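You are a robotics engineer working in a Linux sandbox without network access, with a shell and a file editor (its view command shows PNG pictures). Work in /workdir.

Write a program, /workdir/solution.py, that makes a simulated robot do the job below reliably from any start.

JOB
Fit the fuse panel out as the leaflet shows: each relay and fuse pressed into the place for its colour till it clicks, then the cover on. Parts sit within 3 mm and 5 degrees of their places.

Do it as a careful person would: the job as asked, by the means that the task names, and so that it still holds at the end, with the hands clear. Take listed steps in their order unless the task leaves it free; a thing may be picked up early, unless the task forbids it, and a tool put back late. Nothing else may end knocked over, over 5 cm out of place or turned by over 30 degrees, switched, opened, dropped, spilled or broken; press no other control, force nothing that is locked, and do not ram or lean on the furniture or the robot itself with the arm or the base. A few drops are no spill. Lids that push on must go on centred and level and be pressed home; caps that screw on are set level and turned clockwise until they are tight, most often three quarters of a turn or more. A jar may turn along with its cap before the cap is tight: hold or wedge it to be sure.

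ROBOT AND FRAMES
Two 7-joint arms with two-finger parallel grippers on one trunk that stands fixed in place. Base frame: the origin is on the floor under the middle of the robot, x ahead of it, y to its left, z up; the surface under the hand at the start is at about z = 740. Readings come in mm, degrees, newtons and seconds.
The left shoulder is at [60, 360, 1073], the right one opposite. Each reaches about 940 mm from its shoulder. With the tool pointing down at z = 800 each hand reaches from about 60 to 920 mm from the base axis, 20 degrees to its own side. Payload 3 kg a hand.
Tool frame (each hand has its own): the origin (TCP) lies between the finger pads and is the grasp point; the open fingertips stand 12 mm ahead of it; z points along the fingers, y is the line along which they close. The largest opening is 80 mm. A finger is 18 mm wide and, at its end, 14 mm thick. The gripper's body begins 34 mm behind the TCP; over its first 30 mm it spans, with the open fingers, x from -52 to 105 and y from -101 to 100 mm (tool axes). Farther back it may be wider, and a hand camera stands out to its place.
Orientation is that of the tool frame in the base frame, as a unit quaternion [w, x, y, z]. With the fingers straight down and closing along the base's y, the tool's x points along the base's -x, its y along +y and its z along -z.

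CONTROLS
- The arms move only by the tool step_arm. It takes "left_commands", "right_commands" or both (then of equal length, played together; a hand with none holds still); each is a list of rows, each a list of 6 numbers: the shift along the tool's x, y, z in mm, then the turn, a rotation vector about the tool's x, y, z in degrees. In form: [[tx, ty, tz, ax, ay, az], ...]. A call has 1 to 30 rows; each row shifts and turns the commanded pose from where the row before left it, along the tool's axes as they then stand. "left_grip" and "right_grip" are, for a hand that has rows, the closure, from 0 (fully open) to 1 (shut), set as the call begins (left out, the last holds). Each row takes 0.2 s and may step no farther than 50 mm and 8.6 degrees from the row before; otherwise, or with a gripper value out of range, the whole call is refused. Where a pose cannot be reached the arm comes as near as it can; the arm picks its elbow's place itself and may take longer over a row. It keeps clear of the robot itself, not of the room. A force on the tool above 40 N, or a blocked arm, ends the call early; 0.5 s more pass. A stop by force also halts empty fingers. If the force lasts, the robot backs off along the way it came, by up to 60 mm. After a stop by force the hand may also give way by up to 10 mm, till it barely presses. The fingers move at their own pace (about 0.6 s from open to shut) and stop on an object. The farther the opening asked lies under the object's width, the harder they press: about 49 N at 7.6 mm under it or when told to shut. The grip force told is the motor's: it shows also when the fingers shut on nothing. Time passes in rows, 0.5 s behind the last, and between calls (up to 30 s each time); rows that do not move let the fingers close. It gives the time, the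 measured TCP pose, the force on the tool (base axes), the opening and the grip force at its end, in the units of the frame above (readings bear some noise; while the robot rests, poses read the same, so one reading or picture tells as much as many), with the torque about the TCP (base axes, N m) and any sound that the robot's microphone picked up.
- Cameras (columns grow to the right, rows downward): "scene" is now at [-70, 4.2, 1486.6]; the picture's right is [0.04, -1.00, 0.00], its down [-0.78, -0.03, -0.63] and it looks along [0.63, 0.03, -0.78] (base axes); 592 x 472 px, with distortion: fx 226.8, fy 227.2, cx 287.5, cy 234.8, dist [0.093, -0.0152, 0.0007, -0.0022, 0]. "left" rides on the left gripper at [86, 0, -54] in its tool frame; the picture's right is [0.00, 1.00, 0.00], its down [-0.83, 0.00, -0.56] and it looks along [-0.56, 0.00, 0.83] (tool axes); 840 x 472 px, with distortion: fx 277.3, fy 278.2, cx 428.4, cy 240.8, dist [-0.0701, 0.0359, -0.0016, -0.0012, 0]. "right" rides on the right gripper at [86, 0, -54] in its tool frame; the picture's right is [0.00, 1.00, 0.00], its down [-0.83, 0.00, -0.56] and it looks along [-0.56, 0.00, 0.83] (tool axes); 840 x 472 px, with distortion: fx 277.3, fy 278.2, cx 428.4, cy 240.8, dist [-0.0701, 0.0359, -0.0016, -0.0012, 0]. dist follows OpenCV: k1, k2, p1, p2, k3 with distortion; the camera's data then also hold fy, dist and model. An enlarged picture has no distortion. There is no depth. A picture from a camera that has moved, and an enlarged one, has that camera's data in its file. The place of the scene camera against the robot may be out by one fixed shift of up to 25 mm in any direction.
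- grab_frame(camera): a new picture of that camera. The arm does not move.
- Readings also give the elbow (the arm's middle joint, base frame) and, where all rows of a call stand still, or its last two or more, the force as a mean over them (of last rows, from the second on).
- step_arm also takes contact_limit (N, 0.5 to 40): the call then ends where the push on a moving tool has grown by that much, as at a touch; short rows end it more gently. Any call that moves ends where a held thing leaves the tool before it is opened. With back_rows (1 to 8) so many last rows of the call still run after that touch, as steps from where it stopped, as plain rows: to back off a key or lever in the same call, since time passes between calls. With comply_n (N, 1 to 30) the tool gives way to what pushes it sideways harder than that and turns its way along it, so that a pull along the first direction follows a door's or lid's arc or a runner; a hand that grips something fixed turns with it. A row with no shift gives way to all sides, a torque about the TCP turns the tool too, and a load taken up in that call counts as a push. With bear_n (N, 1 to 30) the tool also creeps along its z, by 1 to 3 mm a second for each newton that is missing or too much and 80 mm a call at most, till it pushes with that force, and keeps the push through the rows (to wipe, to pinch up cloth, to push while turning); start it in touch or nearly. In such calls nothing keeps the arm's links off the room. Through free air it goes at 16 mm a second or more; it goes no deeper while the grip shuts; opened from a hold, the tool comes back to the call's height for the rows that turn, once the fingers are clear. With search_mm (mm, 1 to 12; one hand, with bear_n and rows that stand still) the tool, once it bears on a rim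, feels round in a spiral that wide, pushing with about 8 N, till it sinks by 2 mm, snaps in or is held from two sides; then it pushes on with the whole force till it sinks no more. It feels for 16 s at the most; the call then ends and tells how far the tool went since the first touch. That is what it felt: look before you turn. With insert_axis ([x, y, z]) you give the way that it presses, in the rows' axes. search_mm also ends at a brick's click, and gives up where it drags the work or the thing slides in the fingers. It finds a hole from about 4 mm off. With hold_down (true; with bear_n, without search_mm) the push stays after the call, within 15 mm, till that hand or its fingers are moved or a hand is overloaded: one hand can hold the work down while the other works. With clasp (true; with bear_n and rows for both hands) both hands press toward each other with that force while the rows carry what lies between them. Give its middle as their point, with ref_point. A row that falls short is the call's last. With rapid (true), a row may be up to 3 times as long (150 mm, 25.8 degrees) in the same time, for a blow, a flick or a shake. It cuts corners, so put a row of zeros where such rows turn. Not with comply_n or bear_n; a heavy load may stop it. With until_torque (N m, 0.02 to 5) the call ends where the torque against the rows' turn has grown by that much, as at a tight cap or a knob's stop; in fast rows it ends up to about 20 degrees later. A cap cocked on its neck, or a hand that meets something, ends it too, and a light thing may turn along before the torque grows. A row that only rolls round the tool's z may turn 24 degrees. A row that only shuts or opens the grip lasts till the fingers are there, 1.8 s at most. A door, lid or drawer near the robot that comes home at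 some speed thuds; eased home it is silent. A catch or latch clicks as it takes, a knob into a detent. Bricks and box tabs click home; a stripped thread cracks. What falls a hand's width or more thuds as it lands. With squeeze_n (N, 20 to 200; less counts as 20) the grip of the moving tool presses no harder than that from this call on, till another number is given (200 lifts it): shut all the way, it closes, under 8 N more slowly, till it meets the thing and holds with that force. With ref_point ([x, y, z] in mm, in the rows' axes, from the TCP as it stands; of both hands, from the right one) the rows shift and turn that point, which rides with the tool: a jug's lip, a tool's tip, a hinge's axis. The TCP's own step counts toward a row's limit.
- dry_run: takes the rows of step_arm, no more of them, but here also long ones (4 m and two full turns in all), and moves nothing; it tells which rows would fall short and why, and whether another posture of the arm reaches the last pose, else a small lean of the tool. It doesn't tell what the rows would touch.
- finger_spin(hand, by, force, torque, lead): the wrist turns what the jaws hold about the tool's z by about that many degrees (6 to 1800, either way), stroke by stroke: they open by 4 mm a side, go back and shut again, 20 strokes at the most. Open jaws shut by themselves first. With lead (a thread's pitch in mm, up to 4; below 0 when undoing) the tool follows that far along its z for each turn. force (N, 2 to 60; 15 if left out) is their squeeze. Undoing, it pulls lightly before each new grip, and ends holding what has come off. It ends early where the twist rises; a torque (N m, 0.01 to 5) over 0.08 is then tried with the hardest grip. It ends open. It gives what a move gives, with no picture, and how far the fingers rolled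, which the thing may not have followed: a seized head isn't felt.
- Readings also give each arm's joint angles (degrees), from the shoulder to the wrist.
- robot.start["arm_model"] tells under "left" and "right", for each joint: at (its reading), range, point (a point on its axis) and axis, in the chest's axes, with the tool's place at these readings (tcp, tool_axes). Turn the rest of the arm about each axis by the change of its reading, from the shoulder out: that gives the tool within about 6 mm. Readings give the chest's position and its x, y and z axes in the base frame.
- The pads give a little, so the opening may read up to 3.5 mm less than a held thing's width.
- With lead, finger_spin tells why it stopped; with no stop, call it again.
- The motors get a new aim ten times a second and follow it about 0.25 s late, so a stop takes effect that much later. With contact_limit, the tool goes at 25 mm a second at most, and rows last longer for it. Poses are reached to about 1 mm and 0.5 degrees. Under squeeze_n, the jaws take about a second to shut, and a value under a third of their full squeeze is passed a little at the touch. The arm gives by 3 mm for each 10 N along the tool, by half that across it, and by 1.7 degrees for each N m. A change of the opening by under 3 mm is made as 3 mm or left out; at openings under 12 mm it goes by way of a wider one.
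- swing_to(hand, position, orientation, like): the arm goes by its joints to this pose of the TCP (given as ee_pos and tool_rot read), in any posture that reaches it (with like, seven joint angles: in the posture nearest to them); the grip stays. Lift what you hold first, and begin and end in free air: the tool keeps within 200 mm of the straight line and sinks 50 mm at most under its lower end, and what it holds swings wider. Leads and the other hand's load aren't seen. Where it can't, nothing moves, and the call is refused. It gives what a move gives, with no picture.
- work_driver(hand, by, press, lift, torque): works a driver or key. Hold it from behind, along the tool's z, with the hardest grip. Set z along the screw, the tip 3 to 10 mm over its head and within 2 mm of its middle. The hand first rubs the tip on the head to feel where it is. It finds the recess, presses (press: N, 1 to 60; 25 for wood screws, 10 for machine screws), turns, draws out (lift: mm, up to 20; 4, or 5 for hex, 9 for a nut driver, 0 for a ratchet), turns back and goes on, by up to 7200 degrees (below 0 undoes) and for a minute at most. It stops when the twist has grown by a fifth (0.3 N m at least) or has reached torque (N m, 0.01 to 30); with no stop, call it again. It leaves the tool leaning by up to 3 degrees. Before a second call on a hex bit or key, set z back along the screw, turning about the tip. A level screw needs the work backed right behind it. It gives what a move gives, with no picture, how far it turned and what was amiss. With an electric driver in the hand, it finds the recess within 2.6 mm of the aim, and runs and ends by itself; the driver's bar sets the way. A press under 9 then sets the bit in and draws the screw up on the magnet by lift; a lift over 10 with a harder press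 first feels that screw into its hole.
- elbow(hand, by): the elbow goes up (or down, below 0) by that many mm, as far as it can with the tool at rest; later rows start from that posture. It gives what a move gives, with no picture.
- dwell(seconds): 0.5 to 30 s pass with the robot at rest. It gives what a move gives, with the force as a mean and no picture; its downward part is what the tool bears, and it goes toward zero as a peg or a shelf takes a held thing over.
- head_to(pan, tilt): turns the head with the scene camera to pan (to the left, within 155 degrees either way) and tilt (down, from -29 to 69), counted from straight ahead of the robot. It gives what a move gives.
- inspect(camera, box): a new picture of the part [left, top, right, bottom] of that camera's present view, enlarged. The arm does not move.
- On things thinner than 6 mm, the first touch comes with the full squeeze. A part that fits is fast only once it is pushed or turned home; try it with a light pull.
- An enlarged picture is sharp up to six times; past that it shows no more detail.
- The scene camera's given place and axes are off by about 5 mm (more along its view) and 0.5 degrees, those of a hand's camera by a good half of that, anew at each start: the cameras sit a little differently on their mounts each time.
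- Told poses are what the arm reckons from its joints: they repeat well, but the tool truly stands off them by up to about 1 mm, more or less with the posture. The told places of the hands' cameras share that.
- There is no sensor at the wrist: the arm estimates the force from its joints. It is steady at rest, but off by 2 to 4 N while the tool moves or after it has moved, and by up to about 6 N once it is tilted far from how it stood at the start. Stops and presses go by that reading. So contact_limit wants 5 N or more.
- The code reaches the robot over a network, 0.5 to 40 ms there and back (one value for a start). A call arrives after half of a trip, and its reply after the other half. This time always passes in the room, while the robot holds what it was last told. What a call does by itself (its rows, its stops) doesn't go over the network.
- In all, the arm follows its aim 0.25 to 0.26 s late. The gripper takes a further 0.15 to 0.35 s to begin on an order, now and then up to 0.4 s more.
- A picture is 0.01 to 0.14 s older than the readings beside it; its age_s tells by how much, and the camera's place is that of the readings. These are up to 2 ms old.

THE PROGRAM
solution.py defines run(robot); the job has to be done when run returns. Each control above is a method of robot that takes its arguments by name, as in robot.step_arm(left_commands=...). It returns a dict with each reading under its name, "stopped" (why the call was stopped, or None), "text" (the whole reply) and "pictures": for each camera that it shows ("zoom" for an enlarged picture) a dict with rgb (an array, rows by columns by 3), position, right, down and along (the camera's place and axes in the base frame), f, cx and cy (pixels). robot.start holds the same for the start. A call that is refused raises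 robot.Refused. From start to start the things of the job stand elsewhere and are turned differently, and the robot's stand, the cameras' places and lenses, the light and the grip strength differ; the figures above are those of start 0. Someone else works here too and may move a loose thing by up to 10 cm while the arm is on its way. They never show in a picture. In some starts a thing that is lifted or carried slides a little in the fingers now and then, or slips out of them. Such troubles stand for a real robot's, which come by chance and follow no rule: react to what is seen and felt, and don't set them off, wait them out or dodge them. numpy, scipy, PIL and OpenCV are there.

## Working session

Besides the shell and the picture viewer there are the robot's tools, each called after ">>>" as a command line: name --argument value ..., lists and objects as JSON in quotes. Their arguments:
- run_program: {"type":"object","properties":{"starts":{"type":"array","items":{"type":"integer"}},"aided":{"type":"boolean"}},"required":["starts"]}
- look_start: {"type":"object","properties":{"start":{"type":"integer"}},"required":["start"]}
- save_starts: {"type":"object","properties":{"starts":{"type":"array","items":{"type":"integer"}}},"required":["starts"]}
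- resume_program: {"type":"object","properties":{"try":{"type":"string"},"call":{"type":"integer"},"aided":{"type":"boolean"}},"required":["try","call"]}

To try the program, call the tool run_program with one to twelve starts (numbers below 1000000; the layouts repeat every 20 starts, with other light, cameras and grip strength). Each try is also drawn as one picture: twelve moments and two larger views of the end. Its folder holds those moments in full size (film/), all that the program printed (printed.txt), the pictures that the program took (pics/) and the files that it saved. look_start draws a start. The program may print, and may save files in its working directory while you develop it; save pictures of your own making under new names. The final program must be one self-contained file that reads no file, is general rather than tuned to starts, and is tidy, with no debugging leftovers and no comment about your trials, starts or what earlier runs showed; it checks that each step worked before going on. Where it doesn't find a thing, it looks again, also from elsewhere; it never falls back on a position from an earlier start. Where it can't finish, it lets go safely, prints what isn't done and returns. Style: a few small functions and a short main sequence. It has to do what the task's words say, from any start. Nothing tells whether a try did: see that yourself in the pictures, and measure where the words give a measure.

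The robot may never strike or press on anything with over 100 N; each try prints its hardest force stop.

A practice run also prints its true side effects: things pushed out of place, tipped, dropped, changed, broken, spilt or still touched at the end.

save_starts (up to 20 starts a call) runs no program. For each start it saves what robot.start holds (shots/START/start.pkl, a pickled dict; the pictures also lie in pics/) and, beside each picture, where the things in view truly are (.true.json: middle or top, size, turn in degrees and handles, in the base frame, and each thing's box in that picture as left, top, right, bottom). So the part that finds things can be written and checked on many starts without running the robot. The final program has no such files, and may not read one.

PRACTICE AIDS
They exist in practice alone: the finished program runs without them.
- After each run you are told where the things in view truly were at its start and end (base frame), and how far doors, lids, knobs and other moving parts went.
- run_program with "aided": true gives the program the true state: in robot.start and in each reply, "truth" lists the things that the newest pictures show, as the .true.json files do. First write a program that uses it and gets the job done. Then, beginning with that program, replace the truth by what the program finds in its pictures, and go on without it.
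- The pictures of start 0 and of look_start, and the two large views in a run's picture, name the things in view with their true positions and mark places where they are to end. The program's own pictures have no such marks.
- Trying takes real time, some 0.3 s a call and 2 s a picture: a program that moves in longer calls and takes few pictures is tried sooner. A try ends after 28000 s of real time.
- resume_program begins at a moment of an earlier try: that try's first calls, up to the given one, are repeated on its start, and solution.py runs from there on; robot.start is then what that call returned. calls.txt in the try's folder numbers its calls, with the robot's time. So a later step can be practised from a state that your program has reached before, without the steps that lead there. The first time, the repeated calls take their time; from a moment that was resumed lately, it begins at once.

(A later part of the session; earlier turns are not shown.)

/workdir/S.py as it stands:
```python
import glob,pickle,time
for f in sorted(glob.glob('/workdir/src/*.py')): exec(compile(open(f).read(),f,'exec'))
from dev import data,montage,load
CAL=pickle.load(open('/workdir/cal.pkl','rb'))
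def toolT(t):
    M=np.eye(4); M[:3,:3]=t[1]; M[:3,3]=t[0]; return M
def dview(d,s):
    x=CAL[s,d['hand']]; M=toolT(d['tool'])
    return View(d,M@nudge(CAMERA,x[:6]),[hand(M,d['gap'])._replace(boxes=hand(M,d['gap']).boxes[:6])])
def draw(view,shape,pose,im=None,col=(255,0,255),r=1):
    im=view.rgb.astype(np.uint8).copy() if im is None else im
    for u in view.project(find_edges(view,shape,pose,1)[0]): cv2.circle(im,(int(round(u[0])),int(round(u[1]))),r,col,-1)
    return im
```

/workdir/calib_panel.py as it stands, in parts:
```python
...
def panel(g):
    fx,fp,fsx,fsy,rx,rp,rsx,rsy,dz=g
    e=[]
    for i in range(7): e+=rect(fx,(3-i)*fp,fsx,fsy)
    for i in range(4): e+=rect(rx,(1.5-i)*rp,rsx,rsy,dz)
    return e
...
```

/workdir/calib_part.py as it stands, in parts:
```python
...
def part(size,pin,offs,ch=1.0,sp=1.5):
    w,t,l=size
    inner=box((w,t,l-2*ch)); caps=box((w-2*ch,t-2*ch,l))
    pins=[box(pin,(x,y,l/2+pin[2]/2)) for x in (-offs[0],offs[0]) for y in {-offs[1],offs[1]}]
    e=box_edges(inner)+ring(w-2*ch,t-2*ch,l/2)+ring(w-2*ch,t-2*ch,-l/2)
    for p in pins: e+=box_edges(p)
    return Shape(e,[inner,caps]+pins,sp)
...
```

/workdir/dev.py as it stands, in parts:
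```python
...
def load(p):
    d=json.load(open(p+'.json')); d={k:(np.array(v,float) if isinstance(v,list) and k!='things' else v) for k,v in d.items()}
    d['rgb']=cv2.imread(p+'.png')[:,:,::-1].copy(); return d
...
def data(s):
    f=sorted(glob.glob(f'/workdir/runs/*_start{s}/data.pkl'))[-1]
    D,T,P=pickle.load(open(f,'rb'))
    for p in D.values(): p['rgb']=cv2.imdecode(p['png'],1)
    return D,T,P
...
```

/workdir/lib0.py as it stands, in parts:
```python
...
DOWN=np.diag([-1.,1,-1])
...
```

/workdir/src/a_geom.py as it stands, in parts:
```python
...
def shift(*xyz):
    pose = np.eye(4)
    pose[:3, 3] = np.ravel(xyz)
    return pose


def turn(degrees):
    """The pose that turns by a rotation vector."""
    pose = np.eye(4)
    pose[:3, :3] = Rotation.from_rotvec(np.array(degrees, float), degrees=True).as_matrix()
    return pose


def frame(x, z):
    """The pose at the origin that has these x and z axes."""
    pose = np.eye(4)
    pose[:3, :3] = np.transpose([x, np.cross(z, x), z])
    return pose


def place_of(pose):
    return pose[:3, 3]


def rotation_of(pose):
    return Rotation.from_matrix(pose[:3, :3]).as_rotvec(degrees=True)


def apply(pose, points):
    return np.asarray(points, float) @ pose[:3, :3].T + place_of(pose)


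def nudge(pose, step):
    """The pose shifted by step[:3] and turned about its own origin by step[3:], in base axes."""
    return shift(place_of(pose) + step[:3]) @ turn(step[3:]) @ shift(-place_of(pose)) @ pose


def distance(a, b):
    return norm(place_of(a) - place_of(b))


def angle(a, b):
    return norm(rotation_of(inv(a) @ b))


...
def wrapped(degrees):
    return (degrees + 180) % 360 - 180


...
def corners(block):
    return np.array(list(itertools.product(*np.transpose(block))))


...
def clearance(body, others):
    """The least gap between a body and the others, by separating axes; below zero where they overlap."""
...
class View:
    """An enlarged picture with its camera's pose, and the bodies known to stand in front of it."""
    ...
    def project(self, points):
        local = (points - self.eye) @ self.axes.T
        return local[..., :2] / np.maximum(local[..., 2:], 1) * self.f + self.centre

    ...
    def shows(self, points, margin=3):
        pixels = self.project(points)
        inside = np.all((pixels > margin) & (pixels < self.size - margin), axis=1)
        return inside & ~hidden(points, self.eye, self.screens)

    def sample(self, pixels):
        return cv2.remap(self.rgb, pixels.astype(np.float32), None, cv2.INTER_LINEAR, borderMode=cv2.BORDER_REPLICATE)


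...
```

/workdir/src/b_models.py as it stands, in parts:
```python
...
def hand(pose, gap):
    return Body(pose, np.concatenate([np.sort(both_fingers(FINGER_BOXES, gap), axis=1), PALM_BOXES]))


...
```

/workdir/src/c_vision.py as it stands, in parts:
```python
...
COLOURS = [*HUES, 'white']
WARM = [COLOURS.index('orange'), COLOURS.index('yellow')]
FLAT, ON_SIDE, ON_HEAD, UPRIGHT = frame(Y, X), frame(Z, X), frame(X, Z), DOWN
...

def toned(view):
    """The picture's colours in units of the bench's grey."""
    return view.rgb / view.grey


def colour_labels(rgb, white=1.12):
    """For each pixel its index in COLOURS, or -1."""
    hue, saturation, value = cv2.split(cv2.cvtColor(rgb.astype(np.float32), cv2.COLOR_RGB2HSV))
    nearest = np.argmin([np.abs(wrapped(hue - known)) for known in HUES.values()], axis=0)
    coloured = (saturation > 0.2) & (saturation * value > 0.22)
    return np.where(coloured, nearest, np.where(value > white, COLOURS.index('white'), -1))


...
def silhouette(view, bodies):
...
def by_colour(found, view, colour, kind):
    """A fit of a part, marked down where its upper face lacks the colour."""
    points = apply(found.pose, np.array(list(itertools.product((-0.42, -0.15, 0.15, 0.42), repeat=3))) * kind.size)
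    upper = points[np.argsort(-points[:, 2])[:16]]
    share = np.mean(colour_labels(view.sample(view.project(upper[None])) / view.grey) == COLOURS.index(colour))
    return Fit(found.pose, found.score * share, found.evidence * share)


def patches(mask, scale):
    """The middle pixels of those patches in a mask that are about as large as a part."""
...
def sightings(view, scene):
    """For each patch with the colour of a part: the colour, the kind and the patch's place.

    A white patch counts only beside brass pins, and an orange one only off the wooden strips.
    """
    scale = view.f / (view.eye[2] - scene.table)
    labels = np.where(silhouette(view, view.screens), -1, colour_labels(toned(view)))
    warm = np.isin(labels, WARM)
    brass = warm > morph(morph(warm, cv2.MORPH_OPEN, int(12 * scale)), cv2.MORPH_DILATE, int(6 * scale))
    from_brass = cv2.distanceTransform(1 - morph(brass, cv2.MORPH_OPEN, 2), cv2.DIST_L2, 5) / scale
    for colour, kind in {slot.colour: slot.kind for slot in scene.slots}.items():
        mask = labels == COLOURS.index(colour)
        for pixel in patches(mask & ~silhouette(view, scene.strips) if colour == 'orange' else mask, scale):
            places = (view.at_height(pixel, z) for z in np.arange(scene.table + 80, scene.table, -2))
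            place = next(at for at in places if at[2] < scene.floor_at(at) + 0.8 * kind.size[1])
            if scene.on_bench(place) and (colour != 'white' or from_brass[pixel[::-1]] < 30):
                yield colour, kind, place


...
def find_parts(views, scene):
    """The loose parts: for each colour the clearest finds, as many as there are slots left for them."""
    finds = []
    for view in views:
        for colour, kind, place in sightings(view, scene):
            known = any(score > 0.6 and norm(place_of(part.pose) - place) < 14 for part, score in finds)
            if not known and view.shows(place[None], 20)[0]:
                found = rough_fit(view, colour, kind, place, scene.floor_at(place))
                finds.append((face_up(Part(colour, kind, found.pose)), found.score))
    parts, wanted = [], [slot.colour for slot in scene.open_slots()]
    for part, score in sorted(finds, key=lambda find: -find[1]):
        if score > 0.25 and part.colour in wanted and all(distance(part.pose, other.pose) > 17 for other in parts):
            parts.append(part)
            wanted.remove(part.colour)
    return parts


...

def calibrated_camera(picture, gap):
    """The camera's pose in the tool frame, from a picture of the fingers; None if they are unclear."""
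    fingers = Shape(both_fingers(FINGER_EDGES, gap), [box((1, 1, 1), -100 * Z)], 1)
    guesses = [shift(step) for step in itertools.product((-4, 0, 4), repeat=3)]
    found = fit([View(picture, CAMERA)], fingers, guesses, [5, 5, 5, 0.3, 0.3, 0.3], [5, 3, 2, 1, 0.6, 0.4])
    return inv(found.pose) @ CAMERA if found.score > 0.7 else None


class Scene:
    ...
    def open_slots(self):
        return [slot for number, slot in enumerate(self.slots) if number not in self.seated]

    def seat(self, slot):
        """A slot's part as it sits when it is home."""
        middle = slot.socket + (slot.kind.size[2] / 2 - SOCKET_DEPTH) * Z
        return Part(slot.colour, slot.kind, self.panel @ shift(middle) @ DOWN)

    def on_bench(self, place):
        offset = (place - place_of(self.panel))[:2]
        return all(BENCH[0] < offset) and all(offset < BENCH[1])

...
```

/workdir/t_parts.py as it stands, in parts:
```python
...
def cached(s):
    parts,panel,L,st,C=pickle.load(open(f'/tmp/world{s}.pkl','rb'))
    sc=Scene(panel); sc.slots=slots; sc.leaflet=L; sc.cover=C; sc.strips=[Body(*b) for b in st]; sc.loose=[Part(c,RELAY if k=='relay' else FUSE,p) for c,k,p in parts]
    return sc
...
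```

View /workdir/v/a.png

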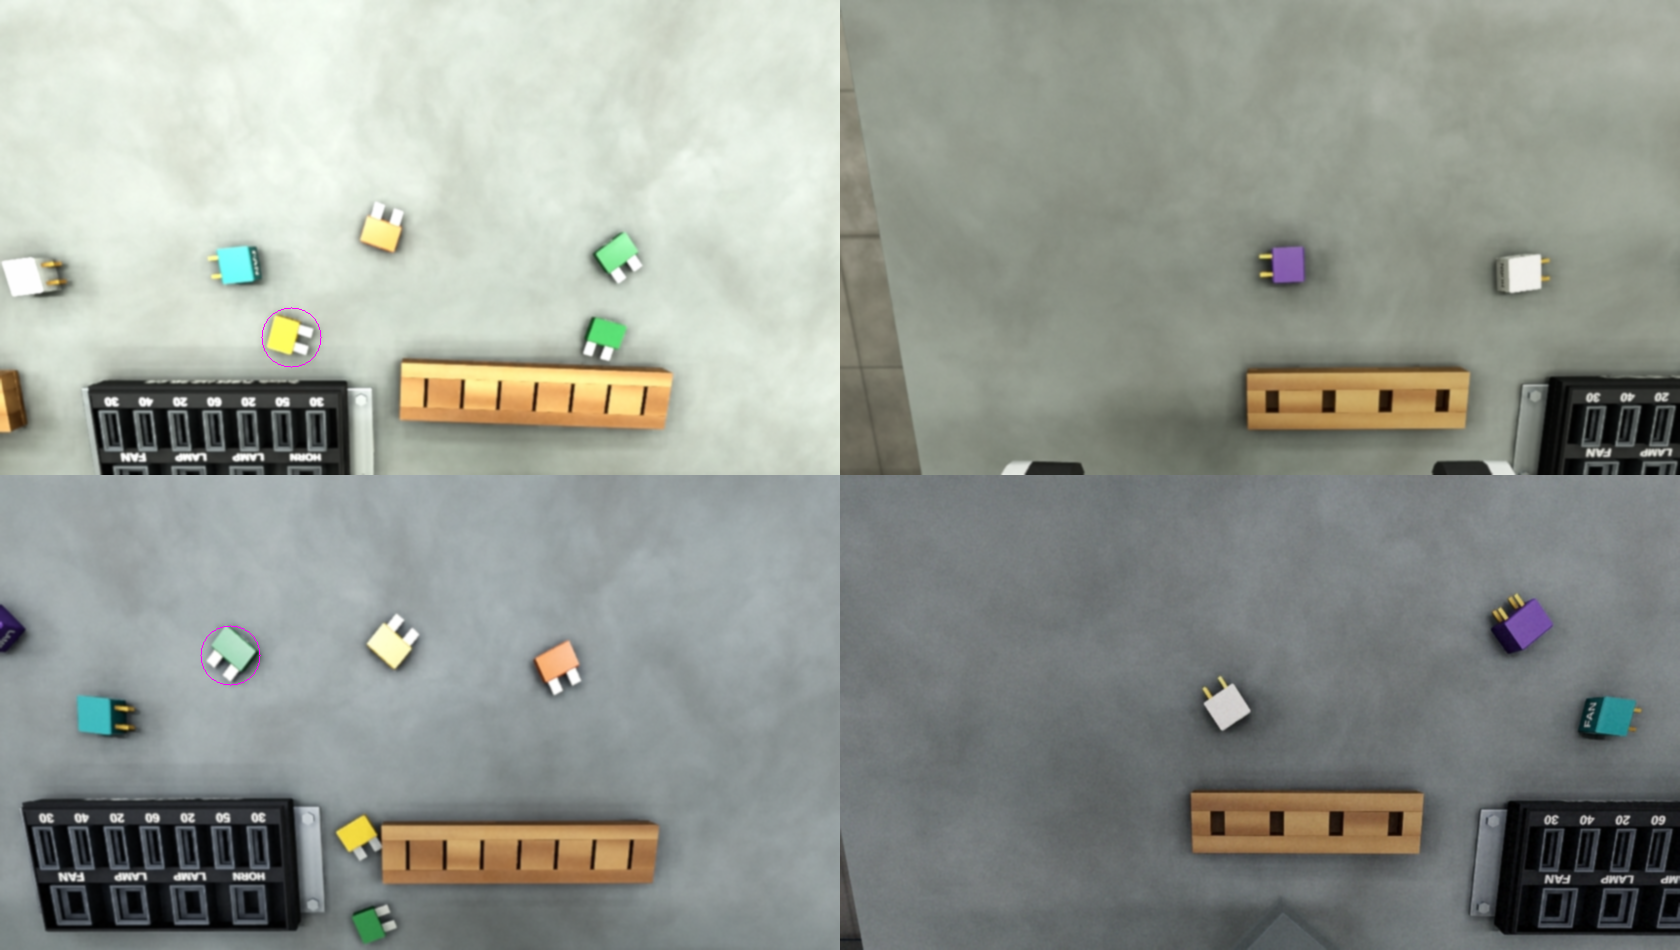

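```bash
cd /workdir && cat > t_col.py <<'EOF'
from t_parts import *
import collections
R=collections.defaultdict(list); TC=[]
for s in range(20):
    D,T,P=data(s); tp=[t for t in T if t['size'][0]<30]
    if s==12: continue
    for k in D:
        if k.endswith(('f30','f80')): continue
        v=dview(D[k],s)
        if k.endswith('near'):
            h=cv2.cvtColor(toned(v)[40:100,150:690].astype(np.float32),cv2.COLOR_RGB2HSV); TC.append(np.percentile(h[...,1]*h[...,2],90))
        for t in tp:
            if t['tilt']!=90: continue
            c=np.array(t['centre'][:2]+[t['foot_top_z'][1]],float)
            if not v.shows(c[None],25)[0]: continue
            px=v.sample(v.project(c+np.array([[(x,y,0) for x in (-3,0,3) for y in (-3,0,3)]])))[0]
            if px.std(0).max()>12: continue
            R[t['name'].split()[0]].append((s,k,np.median(px,0),v.grey))
pickle.dump(R,open('/tmp/col.pkl','wb')); print(np.sort(TC)[-8:])
EOF
python t_col.py; python - <<'EOF'
import pickle,numpy as np,cv2
np.set_printoptions(precision=2,suppress=True,linewidth=170)
R=pickle.load(open('/tmp/col.pkl','rb'))
def hsv(c,g): return cv2.cvtColor(np.minimum(c/g,255/g.max()).astype(np.float32)[None,None],cv2.COLOR_RGB2HSV)[0,0]
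for n,L in R.items():
    H=np.array([hsv(c,g) for _,_,c,g in L]); ok=(H[:,1]>.1)|(n=='white'); H[:,0]=(H[:,0]+30)%360-30
    print(n,len(L),'H',np.percentile(H[ok,0],[0,2,50,98,100]),'S',np.percentile(H[:,1],[0,2,50,98,100]),'SV',np.percentile(H[:,1]*H[:,2],[0,2,50]),'V',np.percentile(H[:,2],[0,2,50]))
for n,sg in (('orange',-1),('yellow',1)):
    for s,k,c,g in sorted(R[n],key=lambda r:sg*hsv(r[2],r[3])[0])[:8]:
        l=(c/g)**2.2; print(n,s,k,c.round(),g.round(),hsv(c,g),'lin',l,round(l[1]-l[2],2))
    d=np.array([((c/g)**2.2)[1]-((c/g)**2.2)[2] for _,_,c,g in R[n] if c[0]>248]); print('clipped G-B',np.percentile(d,[0,5,50,95,100]), 'raw G',np.percentile([c[1] for _,_,c,g in R[n] if c[0]>248],[0,5,50,95,100]))
EOF
```

```text
[0.02 0.03 0.03 0.03 0.09 0.1  0.1  0.11]
green 39 H [129.36 129.86 133.95 137.97 140.53] S [0.38 0.43 0.61 0.64 0.64] SV [0.43 0.5  0.6 ] V [0.85 0.87 1.01]
red 30 H [-5.45 -2.88  1.89  2.58  2.67] S [0.48 0.49 0.77 0.8  0.8 ] SV [0.64 0.71 1.02] V [1.07 1.09 1.35]
purple 88 H [261.86 264.37 267.73 271.47 271.95] S [0.37 0.44 0.6  0.65 0.65] SV [0.45 0.52 0.76] V [0.7  0.92 1.29]
white 37 H [-29.42 -28.31 300.   316.39 318.49] S [0.   0.   0.03 0.07 0.07] SV [0.   0.   0.05] V [1.11 1.28 1.66]
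teal 53 H [179.91 180.13 182.68 185.56 186.41] S [0.47 0.5  0.7  0.78 0.79] SV [0.57 0.6  0.8 ] V [0.87 0.91 1.19]
yellow 71 H [44.32 44.59 50.13 59.81 60.  ] S [0.21 0.32 0.72 0.79 0.79] SV [0.31 0.46 1.18] V [1.11 1.28 1.63]
orange 20 H [25.32 25.62 29.31 46.79 55.43] S [0.34 0.43 0.8  0.85 0.85] SV [0.38 0.57 1.3 ] V [1.11 1.22 1.61]
blue 25 H [218.23 218.25 219.89 227.93 229.45] S [0.16 0.19 0.72 0.77 0.78] SV [0.26 0.29 0.9 ] V [1.03 1.04 1.36]
orange 8 left_near [255. 248. 158.] [221. 229. 216.] [55.43  0.34  1.11] lin [1.36 1.19 0.51] 0.69
orange 7 left_far [239. 152.  48.] [160. 158. 143.] [32.68  0.77  1.49] lin [2.41 0.92 0.09] 0.83
orange 15 left_far [248. 169.  76.] [158. 157. 140.] [30.95  0.65  1.57] lin [2.7  1.17 0.26] 0.91
orange 3 right_p4 [255. 154.  42.] [119. 122. 107.] [30.86  0.81  2.09] lin [5.3  1.68 0.13] 1.56
orange 1 left_near [255. 179. 101.] [168. 166. 159.] [30.65  0.58  1.51] lin [2.49 1.19 0.36] 0.83
orange 15 left_near [227. 137.  43.] [163. 163. 149.] [30.05  0.79  1.39] lin [2.06 0.68 0.06] 0.62
orange 5 left_far [247. 151.  49.] [160. 161. 147.] [29.87  0.79  1.55] lin [2.62 0.87 0.09] 0.78
orange 14 left_far [210. 138.  43.] [120. 132. 124.] [29.68  0.8   1.75] lin [3.44 1.1  0.1 ] 1.0
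clipped G-B [0.64 0.66 0.88 1.32 1.56] raw G [140.15 140.51 154.27 220.74 248.4 ]
yellow 14 left_p3 [188. 171.  45.] [122. 140. 130.] [44.32  0.78  1.53] lin [2.56 1.55 0.1 ] 1.46
yellow 14 left_p0 [178. 160.  39.] [105. 119. 110.] [44.39  0.79  1.7 ] lin [3.21 1.94 0.1 ] 1.83
yellow 14 right_p0 [202. 170.  41.] [118. 123. 112.] [44.89  0.79  1.72] lin [3.31 2.03 0.11] 1.92
yellow 14 right_p2 [221. 189.  49.] [133. 141. 129.] [45.11  0.77  1.66] lin [3.04 1.91 0.12] 1.79
yellow 14 right_p3 [210. 177.  46.] [137. 143. 132.] [45.17  0.77  1.53] lin [2.54 1.59 0.1 ] 1.49
yellow 14 left_p2 [198. 183.  49.] [123. 139. 131.] [45.94  0.77  1.61] lin [2.84 1.84 0.11] 1.72
yellow 14 right_p4 [235. 204.  54.] [122. 128. 117.] [46.31  0.76  1.93] lin [4.25 2.79 0.18] 2.61
yellow 14 right_p1 [218. 187.  46.] [132. 137. 129.] [46.51  0.78  1.65] lin [3.02 1.97 0.11] 1.87
clipped G-B [0.87 1.08 1.98 2.77 2.95] raw G [223.84 224.42 233.45 254.68 254.74]
```

```bash
cd /workdir && python - <<'EOF'
s=open('/workdir/src/c_vision.py').read()
def rep(a,b):
    global s
    assert a in s,a
    s=s.replace(a,b)
rep('''def toned(view):
    """The picture's colours in units of the bench's grey."""
    return view.rgb / view.grey
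''','''def toned(view, rgb=None):
    """The picture's colours, or samples of them, in units of the bench's grey; glare stays white."""
    return np.minimum((view.rgb if rgb is None else rgb) / view.grey, 255 / view.grey.max())


def lookalikes(colour):
    """The labels that a colour may get: glare makes orange look yellow."""
    return WARM if COLOURS.index(colour) in WARM else [COLOURS.index(colour)]
''')
rep("def colour_labels(rgb, white=1.12):","def colour_labels(rgb, white=1.08):")
rep("(saturation > 0.2) & (saturation * value > 0.22)","(saturation > 0.14) & (saturation * value > 0.19)")
rep("share = np.mean(colour_labels(view.sample(view.project(upper[None])) / view.grey) == COLOURS.index(colour))","share = np.isin(colour_labels(toned(view, view.sample(view.project(upper[None])))), lookalikes(colour)).mean()")
rep('''    A white patch counts only beside brass pins, and an orange one only off the wooden strips.''','''    A white patch counts only beside brass pins, and a wood-coloured one only off the strips.''')
rep('''    for colour, kind in {slot.colour: slot.kind for slot in scene.slots}.items():
        mask = labels == COLOURS.index(colour)
        for pixel in patches(mask & ~silhouette(view, scene.strips) if colour == 'orange' else mask, scale):''','''    labels[warm & silhouette(view, scene.strips)] = -1
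    for colour, kind in {slot.colour: slot.kind for slot in scene.slots}.items():
        for pixel in patches(labels == COLOURS.index(colour), scale):''')
rep("parts, wanted = [], [slot.colour for slot in scene.open_slots()]","parts, wanted = [], [lookalikes(slot.colour) for slot in scene.open_slots()]")
rep("""        if score > 0.25 and part.colour in wanted and all(distance(part.pose, other.pose) > 17 for other in parts):
            parts.append(part)
            wanted.remove(part.colour)""","""        new = all(distance(part.pose, other.pose) > 17 for other in parts)
        if score > 0.25 and new and lookalikes(part.colour) in wanted:
            parts.append(part)
            wanted.remove(lookalikes(part.colour))""")
rep('''def calibrated_camera''','''def true_colour(view, part):
    """Tells a part's colour from its lookalikes, by the pixels of its case that are free of glare."""
    case = silhouette(view, [Body(part.pose, [box(part.kind.size - 1.5)])]) & ~silhouette(view, view.screens)
    labels = colour_labels(toned(view))[case & (view.rgb.max(2) < 248)]
    votes = {label: np.sum(labels == label) for label in lookalikes(part.colour)}
    return COLOURS[max(votes, key=votes.get)] if max(votes.values()) > 50 else part.colour


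def calibrated_camera''')
open('/workdir/src/c_vision.py','w').write(s)
EOF
cat > src/d_arm.py <<'EOF'


# ---------------------------------------------------------------- the arms

class Trouble(Exception):
    """A step did not work; looking again and trying anew may help."""


class Arm:
    """One arm with its gripper and camera. Both arms share the latest readings."""

    FLANGE, WRIST, STRETCH, ROLL_RANGE = 207, 88, 708, (-203, 113)

    def __init__(self, robot, readings, name):
        self.robot, self.readings, self.name = robot, readings, name
        self.side = 1 if name == 'left' else -1
        self.shoulder = np.add(readings['chest position'], readings['arm_model'][name]['point'][0])
        self.home_joints = readings[name + '_joint angles']
        self.aim, self.camera, self.other = self.pose, CAMERA, None

    @property
    def pose(self):
        rotation = Rotation.from_quat(np.roll(self.readings[self.name + '_tool_rot'], -1))
        return shift(self.readings[self.name + '_ee_pos']) @ turn(rotation.as_rotvec(degrees=True))

    @property
    def gap(self):
        return self.readings[self.name + '_finger_gap']

    @property
    def force(self):
        return np.array(self.readings[self.name + '_wrist_force'])

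    def wrist(self, pose):
        """For a tool pose, how far the wrist would be from the shoulder, and the last joint's angle."""
        x, z = pose[:3, 0], pose[:3, 2]
        flange = place_of(pose) - self.FLANGE * z - self.shoulder
        outward = flange - (flange @ z) * z
        outward /= norm(outward)
        roll = self.side * np.degrees(np.arctan2(np.cross(outward, x) @ z, -outward @ x))
        return norm(flange - self.WRIST * outward), wrapped(roll + 45) - 45

    def reaches(self, pose):
        stretch, roll = self.wrist(pose)
        return 260 < stretch < self.STRETCH and self.ROLL_RANGE[0] < roll < self.ROLL_RANGE[1] \
            and self.side * pose[1, 3] > -220

    def between(self, start, goal, step):
        """Poses along a straight line, rolling the way round that the last joint allows."""
        axis = np.cross(start[:3, 2], goal[:3, 2])
        lean = axis / (norm(axis) + 1e-9) * np.degrees(np.arctan2(norm(axis), start[:3, 2] @ goal[:3, 2]))
        twist = rotation_of(inv(turn(lean) @ start) @ goal)[2]
        twist += 360 * round((self.side * (self.wrist(start)[1] - self.wrist(goal)[1]) - twist) / 360)
        count = int(max(distance(start, goal) / step, np.hypot(norm(lean), twist) / min(step / 5, 8))) + 1
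        whole = np.r_[place_of(goal) - place_of(start), lean]
        return [nudge(start, whole * share) @ turn(twist * share * Z) for share in np.arange(1, count + 1) / count]

    def play(self, poses, step=45, opening=None, **options):
        """Moves through the poses in straight lines. Returns why the move was stopped, or None."""
        path = [self.aim]
        for pose in poses:
            path += self.between(path[-1], pose, step)
        steps = [inv(a) @ b for a, b in zip(path, path[1:])]
        rows = [np.r_[place_of(each), rotation_of(each)].round(4).tolist() for each in steps]
        if opening is not None:
            options[self.name + '_grip'] = float(1 - opening / 80)
        for first in range(0, len(rows), 30):
            self.readings.update(self.robot.step_arm(**{self.name + '_commands': rows[first:first + 30]}, **options))
            if self.readings['stopped']:
                self.aim = self.pose
                return self.readings['stopped']
        self.aim = path[-1]
        return None

    def move(self, *poses, **options):
        """A move through free air, which has to arrive."""
        for route in (poses, poses[-1:], poses[-1:]):
            if self.play(route, **options):
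                raise Trouble(f"the {self.name} arm was stopped: {self.readings['stopped']}")
            if distance(self.pose, self.aim) < 1.6 and angle(self.pose, self.aim) < 1:
                return
            self.aim = self.pose
        if distance(self.pose, poses[-1]) > 4 or angle(self.pose, poses[-1]) > 3:
            raise Trouble(f'the {self.name} arm fell short of its aim')

    def grip(self, opening):
        self.play([self.aim], opening=opening)

    def holds(self, width):
        return width - 3.6 < self.gap < width + 1.5

    def rest(self):
        """Parks the hand at its own side, and brings the elbow back up if it has wandered."""
        park = shift(400, 470 * self.side, 1010) @ DOWN
        self.move(park)
        if max(abs(self.readings[self.name + '_joint angles'][joint]) for joint in (2, 4)) > 25:
            self.readings.update(self.robot.swing_to(hand=self.name, position=place_of(park).tolist(),
                                                     orientation=[0, 0, 1, 0], like=self.home_joints))

    def picture(self, target, radius):
        """An enlarged picture of what lies within a radius of a point."""
        local = apply(inv(self.pose @ self.camera), target)
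        half = np.clip(LENS_F * radius / local[2], 40, 230) * PICTURE_SIZE / PICTURE_SIZE[1]
        middle = np.clip(LENS_CENTRE + LENS_F * local[:2] / local[2], half, PICTURE_SIZE - half)
        window = np.r_[middle - half, middle + half].astype(int).tolist()
        return self.robot.inspect(camera=self.name, box=window)['pictures']['zoom']

    def view(self, target, radius, screens=()):
        fingers = Body(self.pose, hand(self.pose, self.gap).boxes[:2 * len(FINGER_BOXES)])
        return View(self.picture(target, radius), self.pose @ self.camera, [fingers, *screens])

    def view_from(self, target, height, radius, back=0, screens=()):
        """Takes the camera to a height over the target, as far back from it as need be, and looks."""
        for setback in range(back, back + 400, 20):
            tool = DOWN @ turn((22 - np.degrees(np.arctan2(setback, height))) * Y)
            tool = shift(target + height * Z - setback * X - apply(tool, place_of(CAMERA))) @ tool
            if self.wrist(tool)[0] < self.STRETCH - 30:
                break
        self.move(tool, opening=80)
        return self.view(target, radius, screens)

    def calibrate(self):
        """Finds where the camera sits on its mount, from its view of the fingers."""
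        for opening in (30, 42, 22, 36):
            self.grip(opening)
            camera = calibrated_camera(self.picture(place_of(self.pose), 26), self.gap)
            if camera is not None:
                self.camera = camera
                return
EOF
cat > src/e_plan.py <<'EOF'


# ---------------------------------------------------------------- choosing grasps

FINGERTIP = 12.5
Grasp = namedtuple('Grasp', 'cost arm pose width opening')


def giving_grip(kind):
    """In a part's frame, the tool pose that holds it across its width and leaves its head free."""
    return shift(0, 10 if kind is FUSE else 8.5, 7.5) @ frame(Z, -Y)


def fitting_grip():
    """In a part's frame, the tool pose that holds it by its head, in line with its pins."""
    return shift(-FINGERTIP * Z)


def lowest(body):
    return min(apply(body.pose, corners(block))[:, 2].min() for block in body.boxes)


def pinches(pose, extent, top, depths):
    """Tool poses that close along a level axis of a thing from above: (cost, axis, pose, width) for each.

    extent is the thing's bounding box, and depths tell how far under the top the fingertips may go.
    """
    for axis in np.flatnonzero(np.abs(pose[2, :3]) < 0.55):
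        closing = pose[:3, axis]
        down = closing[2] * closing - Z
        down /= norm(down)
        middle = apply(pose, extent.mean(0) * np.eye(3)[axis])
        for side, lean, depth, aside in itertools.product((1, -1), range(-44, 45, 11), depths, (0, -6, 6)):
            upright = shift(middle + (top - middle[2]) / down[2] * down) @ frame(np.cross(side * closing, down), down)
            overhang = FINGERTIP * np.cos(np.radians(lean)) + 9.5 * abs(np.sin(np.radians(lean)))
            tool = upright @ shift(aside, 0, depth - overhang) @ turn(lean * Y)
            yield abs(lean) / 5 + abs(aside) / 2 + (depths[0] - depth), axis, tool, np.ptp(extent[:, axis])


def rated(arm, pose, width, cost, obstacles, table):
    """The grasp with the opening that suits the room round it, or None if it can't be made."""
    if not arm.reaches(pose) or lowest(hand(pose, width)) < table + 0.5:
        return None
    room, opening = max((min(clearance(hand(pose, width + 2 * play), obstacles), play - 1), width + 2 * play)
                        for play in (6, 4, 2.5))
    strain = max(arm.wrist(pose)[0] - 670, 0) / 6 + max(-arm.side * pose[1, 3], 0) / 40
    return Grasp(cost + strain + 1.5 * (5 - room) ** 2, arm, pose, width, opening) if room > -0.5 else None


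def near(pose, bodies):
    return [body for body in bodies if clearance(Body(shift(place_of(pose)), [box((330, 330, 600))]), [body]) < 0]


def by_cost(grasps):
    return sorted(filter(None, grasps), key=lambda grasp: grasp.cost)


def giving_grasps(givers, part, obstacles, table):
    """Grasps from which the part can go straight to the other hand."""
    poses = [part.pose @ shift(0, lift, along) @ giving_grip(part.kind) for lift, along in ((0, 0), (2, 0), (0, -3))]
    return by_cost(rated(arm, pose, part.kind.size[0], 3 * rank, obstacles, table)
                   for arm in givers for rank, pose in enumerate(poses) if pose[2, 2] < -0.85)


def moving_grasps(arms, part, obstacles, table):
    """Grasps that serve to lay the part down elsewhere."""
    kind, case = part.kind, apply(part.pose, corners(box(part.kind.size)))
    extent = box(kind.size) + np.outer([0, 1], (kind.tip - kind.size[2] / 2) * Z)
    upright = np.argmax(np.abs(part.pose[2, :3]))
    depth = min(kind.size[upright] - 2, 17)
    top = part.pose[2, 3] + kind.size[upright] / 2
    return by_cost(rated(arm, tool, width, cost + 8 * (axis == 2), obstacles, table)
                   for cost, axis, tool, width in pinches(part.pose, extent, top, (depth, depth - 2.5))
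                   for arm in arms if laid_flat(kind, inv(tool) @ part.pose, width) is not None)


def laid_flat(kind, held, width):
    """The tool pose that lays a held part on a floor through the origin, as flat as the hand allows; or None."""
    face = FLAT if held[2, 1] < 0 else FLAT @ turn(180 * Z)
    for lean in (0, 15, -15, 30, -30):
        tool = face @ inv(held) @ shift(place_of(held)) @ turn(lean * Y) @ shift(-place_of(held))
        part_low, hand_low = lowest(Body(tool @ held, kind.shape.boxes)), lowest(hand(tool, width + 8))
        if hand_low > part_low - 2.5:
            return shift((1.5 - min(part_low, hand_low)) * Z) @ tool
    return None


def free_spots(arm, scene, obstacles):
    """Clear places on the bench before the panel, the handiest first."""
    spots = [np.array([x, y, scene.table]) for x in np.arange(scene.panel[0, 3] - 130, 300, -35)
             for y in range(-420, 421, 35)]
    spots.sort(key=lambda spot: norm(spot[:2] - (450, 130 * arm.side)))
    return (spot for spot in spots if scene.on_bench(spot - 40 * X)
            and clearance(Body(shift(spot), [box((90, 90, 200))]), obstacles) > 0)


def laying_pose(arm, givers, kind, held, width, scene, obstacles):
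    """The tool pose at which to let go of a held part, so that one of the givers can take it up."""
    tool = laid_flat(kind, held, width)
    for spot, yaw in itertools.product(free_spots(arm, scene, obstacles), (180, 150, 210, 120, 240, 90, 270, 60, 300, 0)):
        pose, lying = (shift(spot) @ turn(yaw * Z) @ each for each in (tool, shift(kind.size[1] / 2 * Z) @ FLAT))
        grasps = giving_grasps(givers, Part(None, kind, lying), obstacles, scene.table)
        if grasps and arm.reaches(pose) and clearance(hand(pose, width + 12), obstacles) > 6:
            return pose, lying
    raise Trouble('there is no room to lay a part down')


def choose_grasp(arms, givers, part, scene):
    """The best grasp for a loose part, and whether it can be passed on from there."""
    obstacles = near(part.pose, scene.obstacles(but=part))
    direct = giving_grasps(givers, part, obstacles, scene.table)
    if direct and direct[0].cost < 15:
        return direct[0], True
    moving = moving_grasps(arms, part, obstacles, scene.table)
    if direct and (not moving or direct[0].cost < moving[0].cost + 10):
        return direct[0], True
    if not moving:
        raise Trouble(f'no grasp fits the {part.colour} {part.kind.name}')
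    return moving[0], False
EOF
cat > t_plan.py <<'EOF'
from t_parts import *
st=pickle.load(open('shots/0/start.pkl','rb'))
arms=[Arm(None,st,n) for n in ('left','right')]; arms[0].other,arms[1].other=arms[1],arms[0]
print([a.wrist(a.pose) for a in arms],st['left_joint angles'],st['right_joint angles'])
for s in map(int,sys.argv[1:]):
    sc=cached(s); out=[]; t0=time.time()
    for n,slot in enumerate(sc.slots):
        c=[p for p in sc.loose if p.colour==slot.colour] or [p for p in sc.loose if lookalikes(p.colour)==lookalikes(slot.colour)]
        if not c: out.append('MISSING'); continue
        p=c[0]; givers=[a for a in arms if a.other.reaches(sc.seat(slot).pose@fitting_grip())]
        try:
            g,d=choose_grasp(arms,givers,p,sc)
            if not d: laying_pose(g.arm,givers,p.kind,inv(g.pose)@p.pose,g.width,sc,sc.obstacles(but=p))
            room=clearance(hand(g.pose,g.opening),sc.obstacles(but=p))
            out.append(g.arm.name[0]+('' if d else '*%d/%d'%(g.width,np.degrees(np.arccos(-g.pose[2,2]))))+('(%.1f)'%room if room<3 else '')+('!' if not givers else ''))
        except Trouble as e: out.append('FAIL%s%s'%(slot.colour,place_of(p.pose).round()))
        sc.loose=[q for q in sc.loose if q is not p]; sc.seated[n]=sc.seat(slot)
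    print(s,' '.join(out),'%.0fs'%(time.time()-t0))
EOF
export OMP_NUM_THREADS=1; (python t_parts.py 0 1 2 3 4 5 6 7 8 9 > /tmp/a.txt 2>&1 & python t_parts.py 10 11 12 13 14 15 16 17 18 19 > /tmp/b.txt 2>&1; wait); cat /tmp/a.txt /tmp/b.txt| sed 's/np.float64//g; s/array//g; s/[(),]//g' | grep -v '^  ' | grep -v '11 .*\[\]$'
(python t_plan.py 0 1 2 3 4 5 6 7 8 9 > /tmp/a.txt 2>&1 & python t_plan.py 10 11 12 13 14 15 16 17 18 19 > /tmp/b.txt 2>&1; wait); cat /tmp/a.txt /tmp/b.txt
```

```text
3 11 1.4s [10 'green' 3.7 1.0 [-34.0 138.0 -31.0]]
6 11 1.3s [10 'white' 7.4 1.0 [-13.0 -143.0 -25.0]]
8 11 1.4s [4 'yellow' 1.0 1.0 [-187.0 142.0 -31.0]]
9 11 2.1s [10 'white' 6.1 1.0 [58.0 -128.0 -25.0]]
12 11 1.8s 
17 11 1.4s [9 'yellow' 3.5 1.0 [147.0 -11.0 -31.0]]
[(np.float64(523.0658597094923), np.float64(21.977108026342478)), (np.float64(400.87388970179427), np.float64(1.888352264717696))] [18.1, 1.5, 4.1, 113.9, -0.1, 64.6, 22.1] [1.7, -10.7, 0.1, 139.6, 0.1, 51.0, 1.8]
0 r r*28/0 r*28/0 r l l l*29/0 l l l l*34/0 2s
1 r r r r(1.2) l*29/1 r l l l l*29/11 l 1s
2 r r*28/0 r l l l l l*29/22 l*34/1 l r*34/0 2s
3 r*28/0 r r r l*29/11 l l l l l*29/11 l 1s
4 r r r r l*29/22 l l l*29/11 l*34/0 l l 1s
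5 r l*36/11 r*36/1 r l*29/1 l*34/22 l*34/1 l*29/1 l l l*34/11 3s
6 r*28/11 r r*28/11 r l l*34/1 l l*29/1 l l l 2s
7 r r*28/0 r r l*34/22 l r l l l l 1s
8 r*28/0 r l*36/0 r l*29/1 l l l*29/22 l l*34/2 l 3s
9 r*28/0(1.7) r r l l l l l*29/22 l*29/11 l l 2s
[(np.float64(523.0658597094923), np.float64(21.977108026342478)), (np.float64(400.87388970179427), np.float64(1.888352264717696))] [18.1, 1.5, 4.1, 113.9, -0.1, 64.6, 22.1] [1.7, -10.7, 0.1, 139.6, 0.1, 51.0, 1.8]
10 r r r l l l*34/11 l l FAILyellow[548. 214. 745.] l l 1s
11 l r r r*28/11 l*29/22 l*34/0 r l r l l 2s
12 r r*28/11 r FAILteal[ 741. -204.  751.] l*34/0 l l l*34/0 l*34/0 l l 3s
13 r*28/22 r r r l*29/33 l l l l*29/11(0.5) r l 2s
14 r r l l*28/11(2.9) l*29/0 l l l l*34/11 l*34/11 l*34/0 4s
15 r r r r*28/3 l l r l r*34/11 l l*29/1 1s
16 r l(3.0) r r l*34/0 l l r l l*29/1 l 1s
17 r*36/0 r r l l*34/0 r*34/11 l r r*29/22 l l 2s
18 r l r*28/0 l l l l*34/0(0.9) l*29/11 l l*34/22 l 2s
19 r r*36/22 r l l*29/0 l*29/0 l l l l FAILgreen[799. 147. 745.] 2s
```

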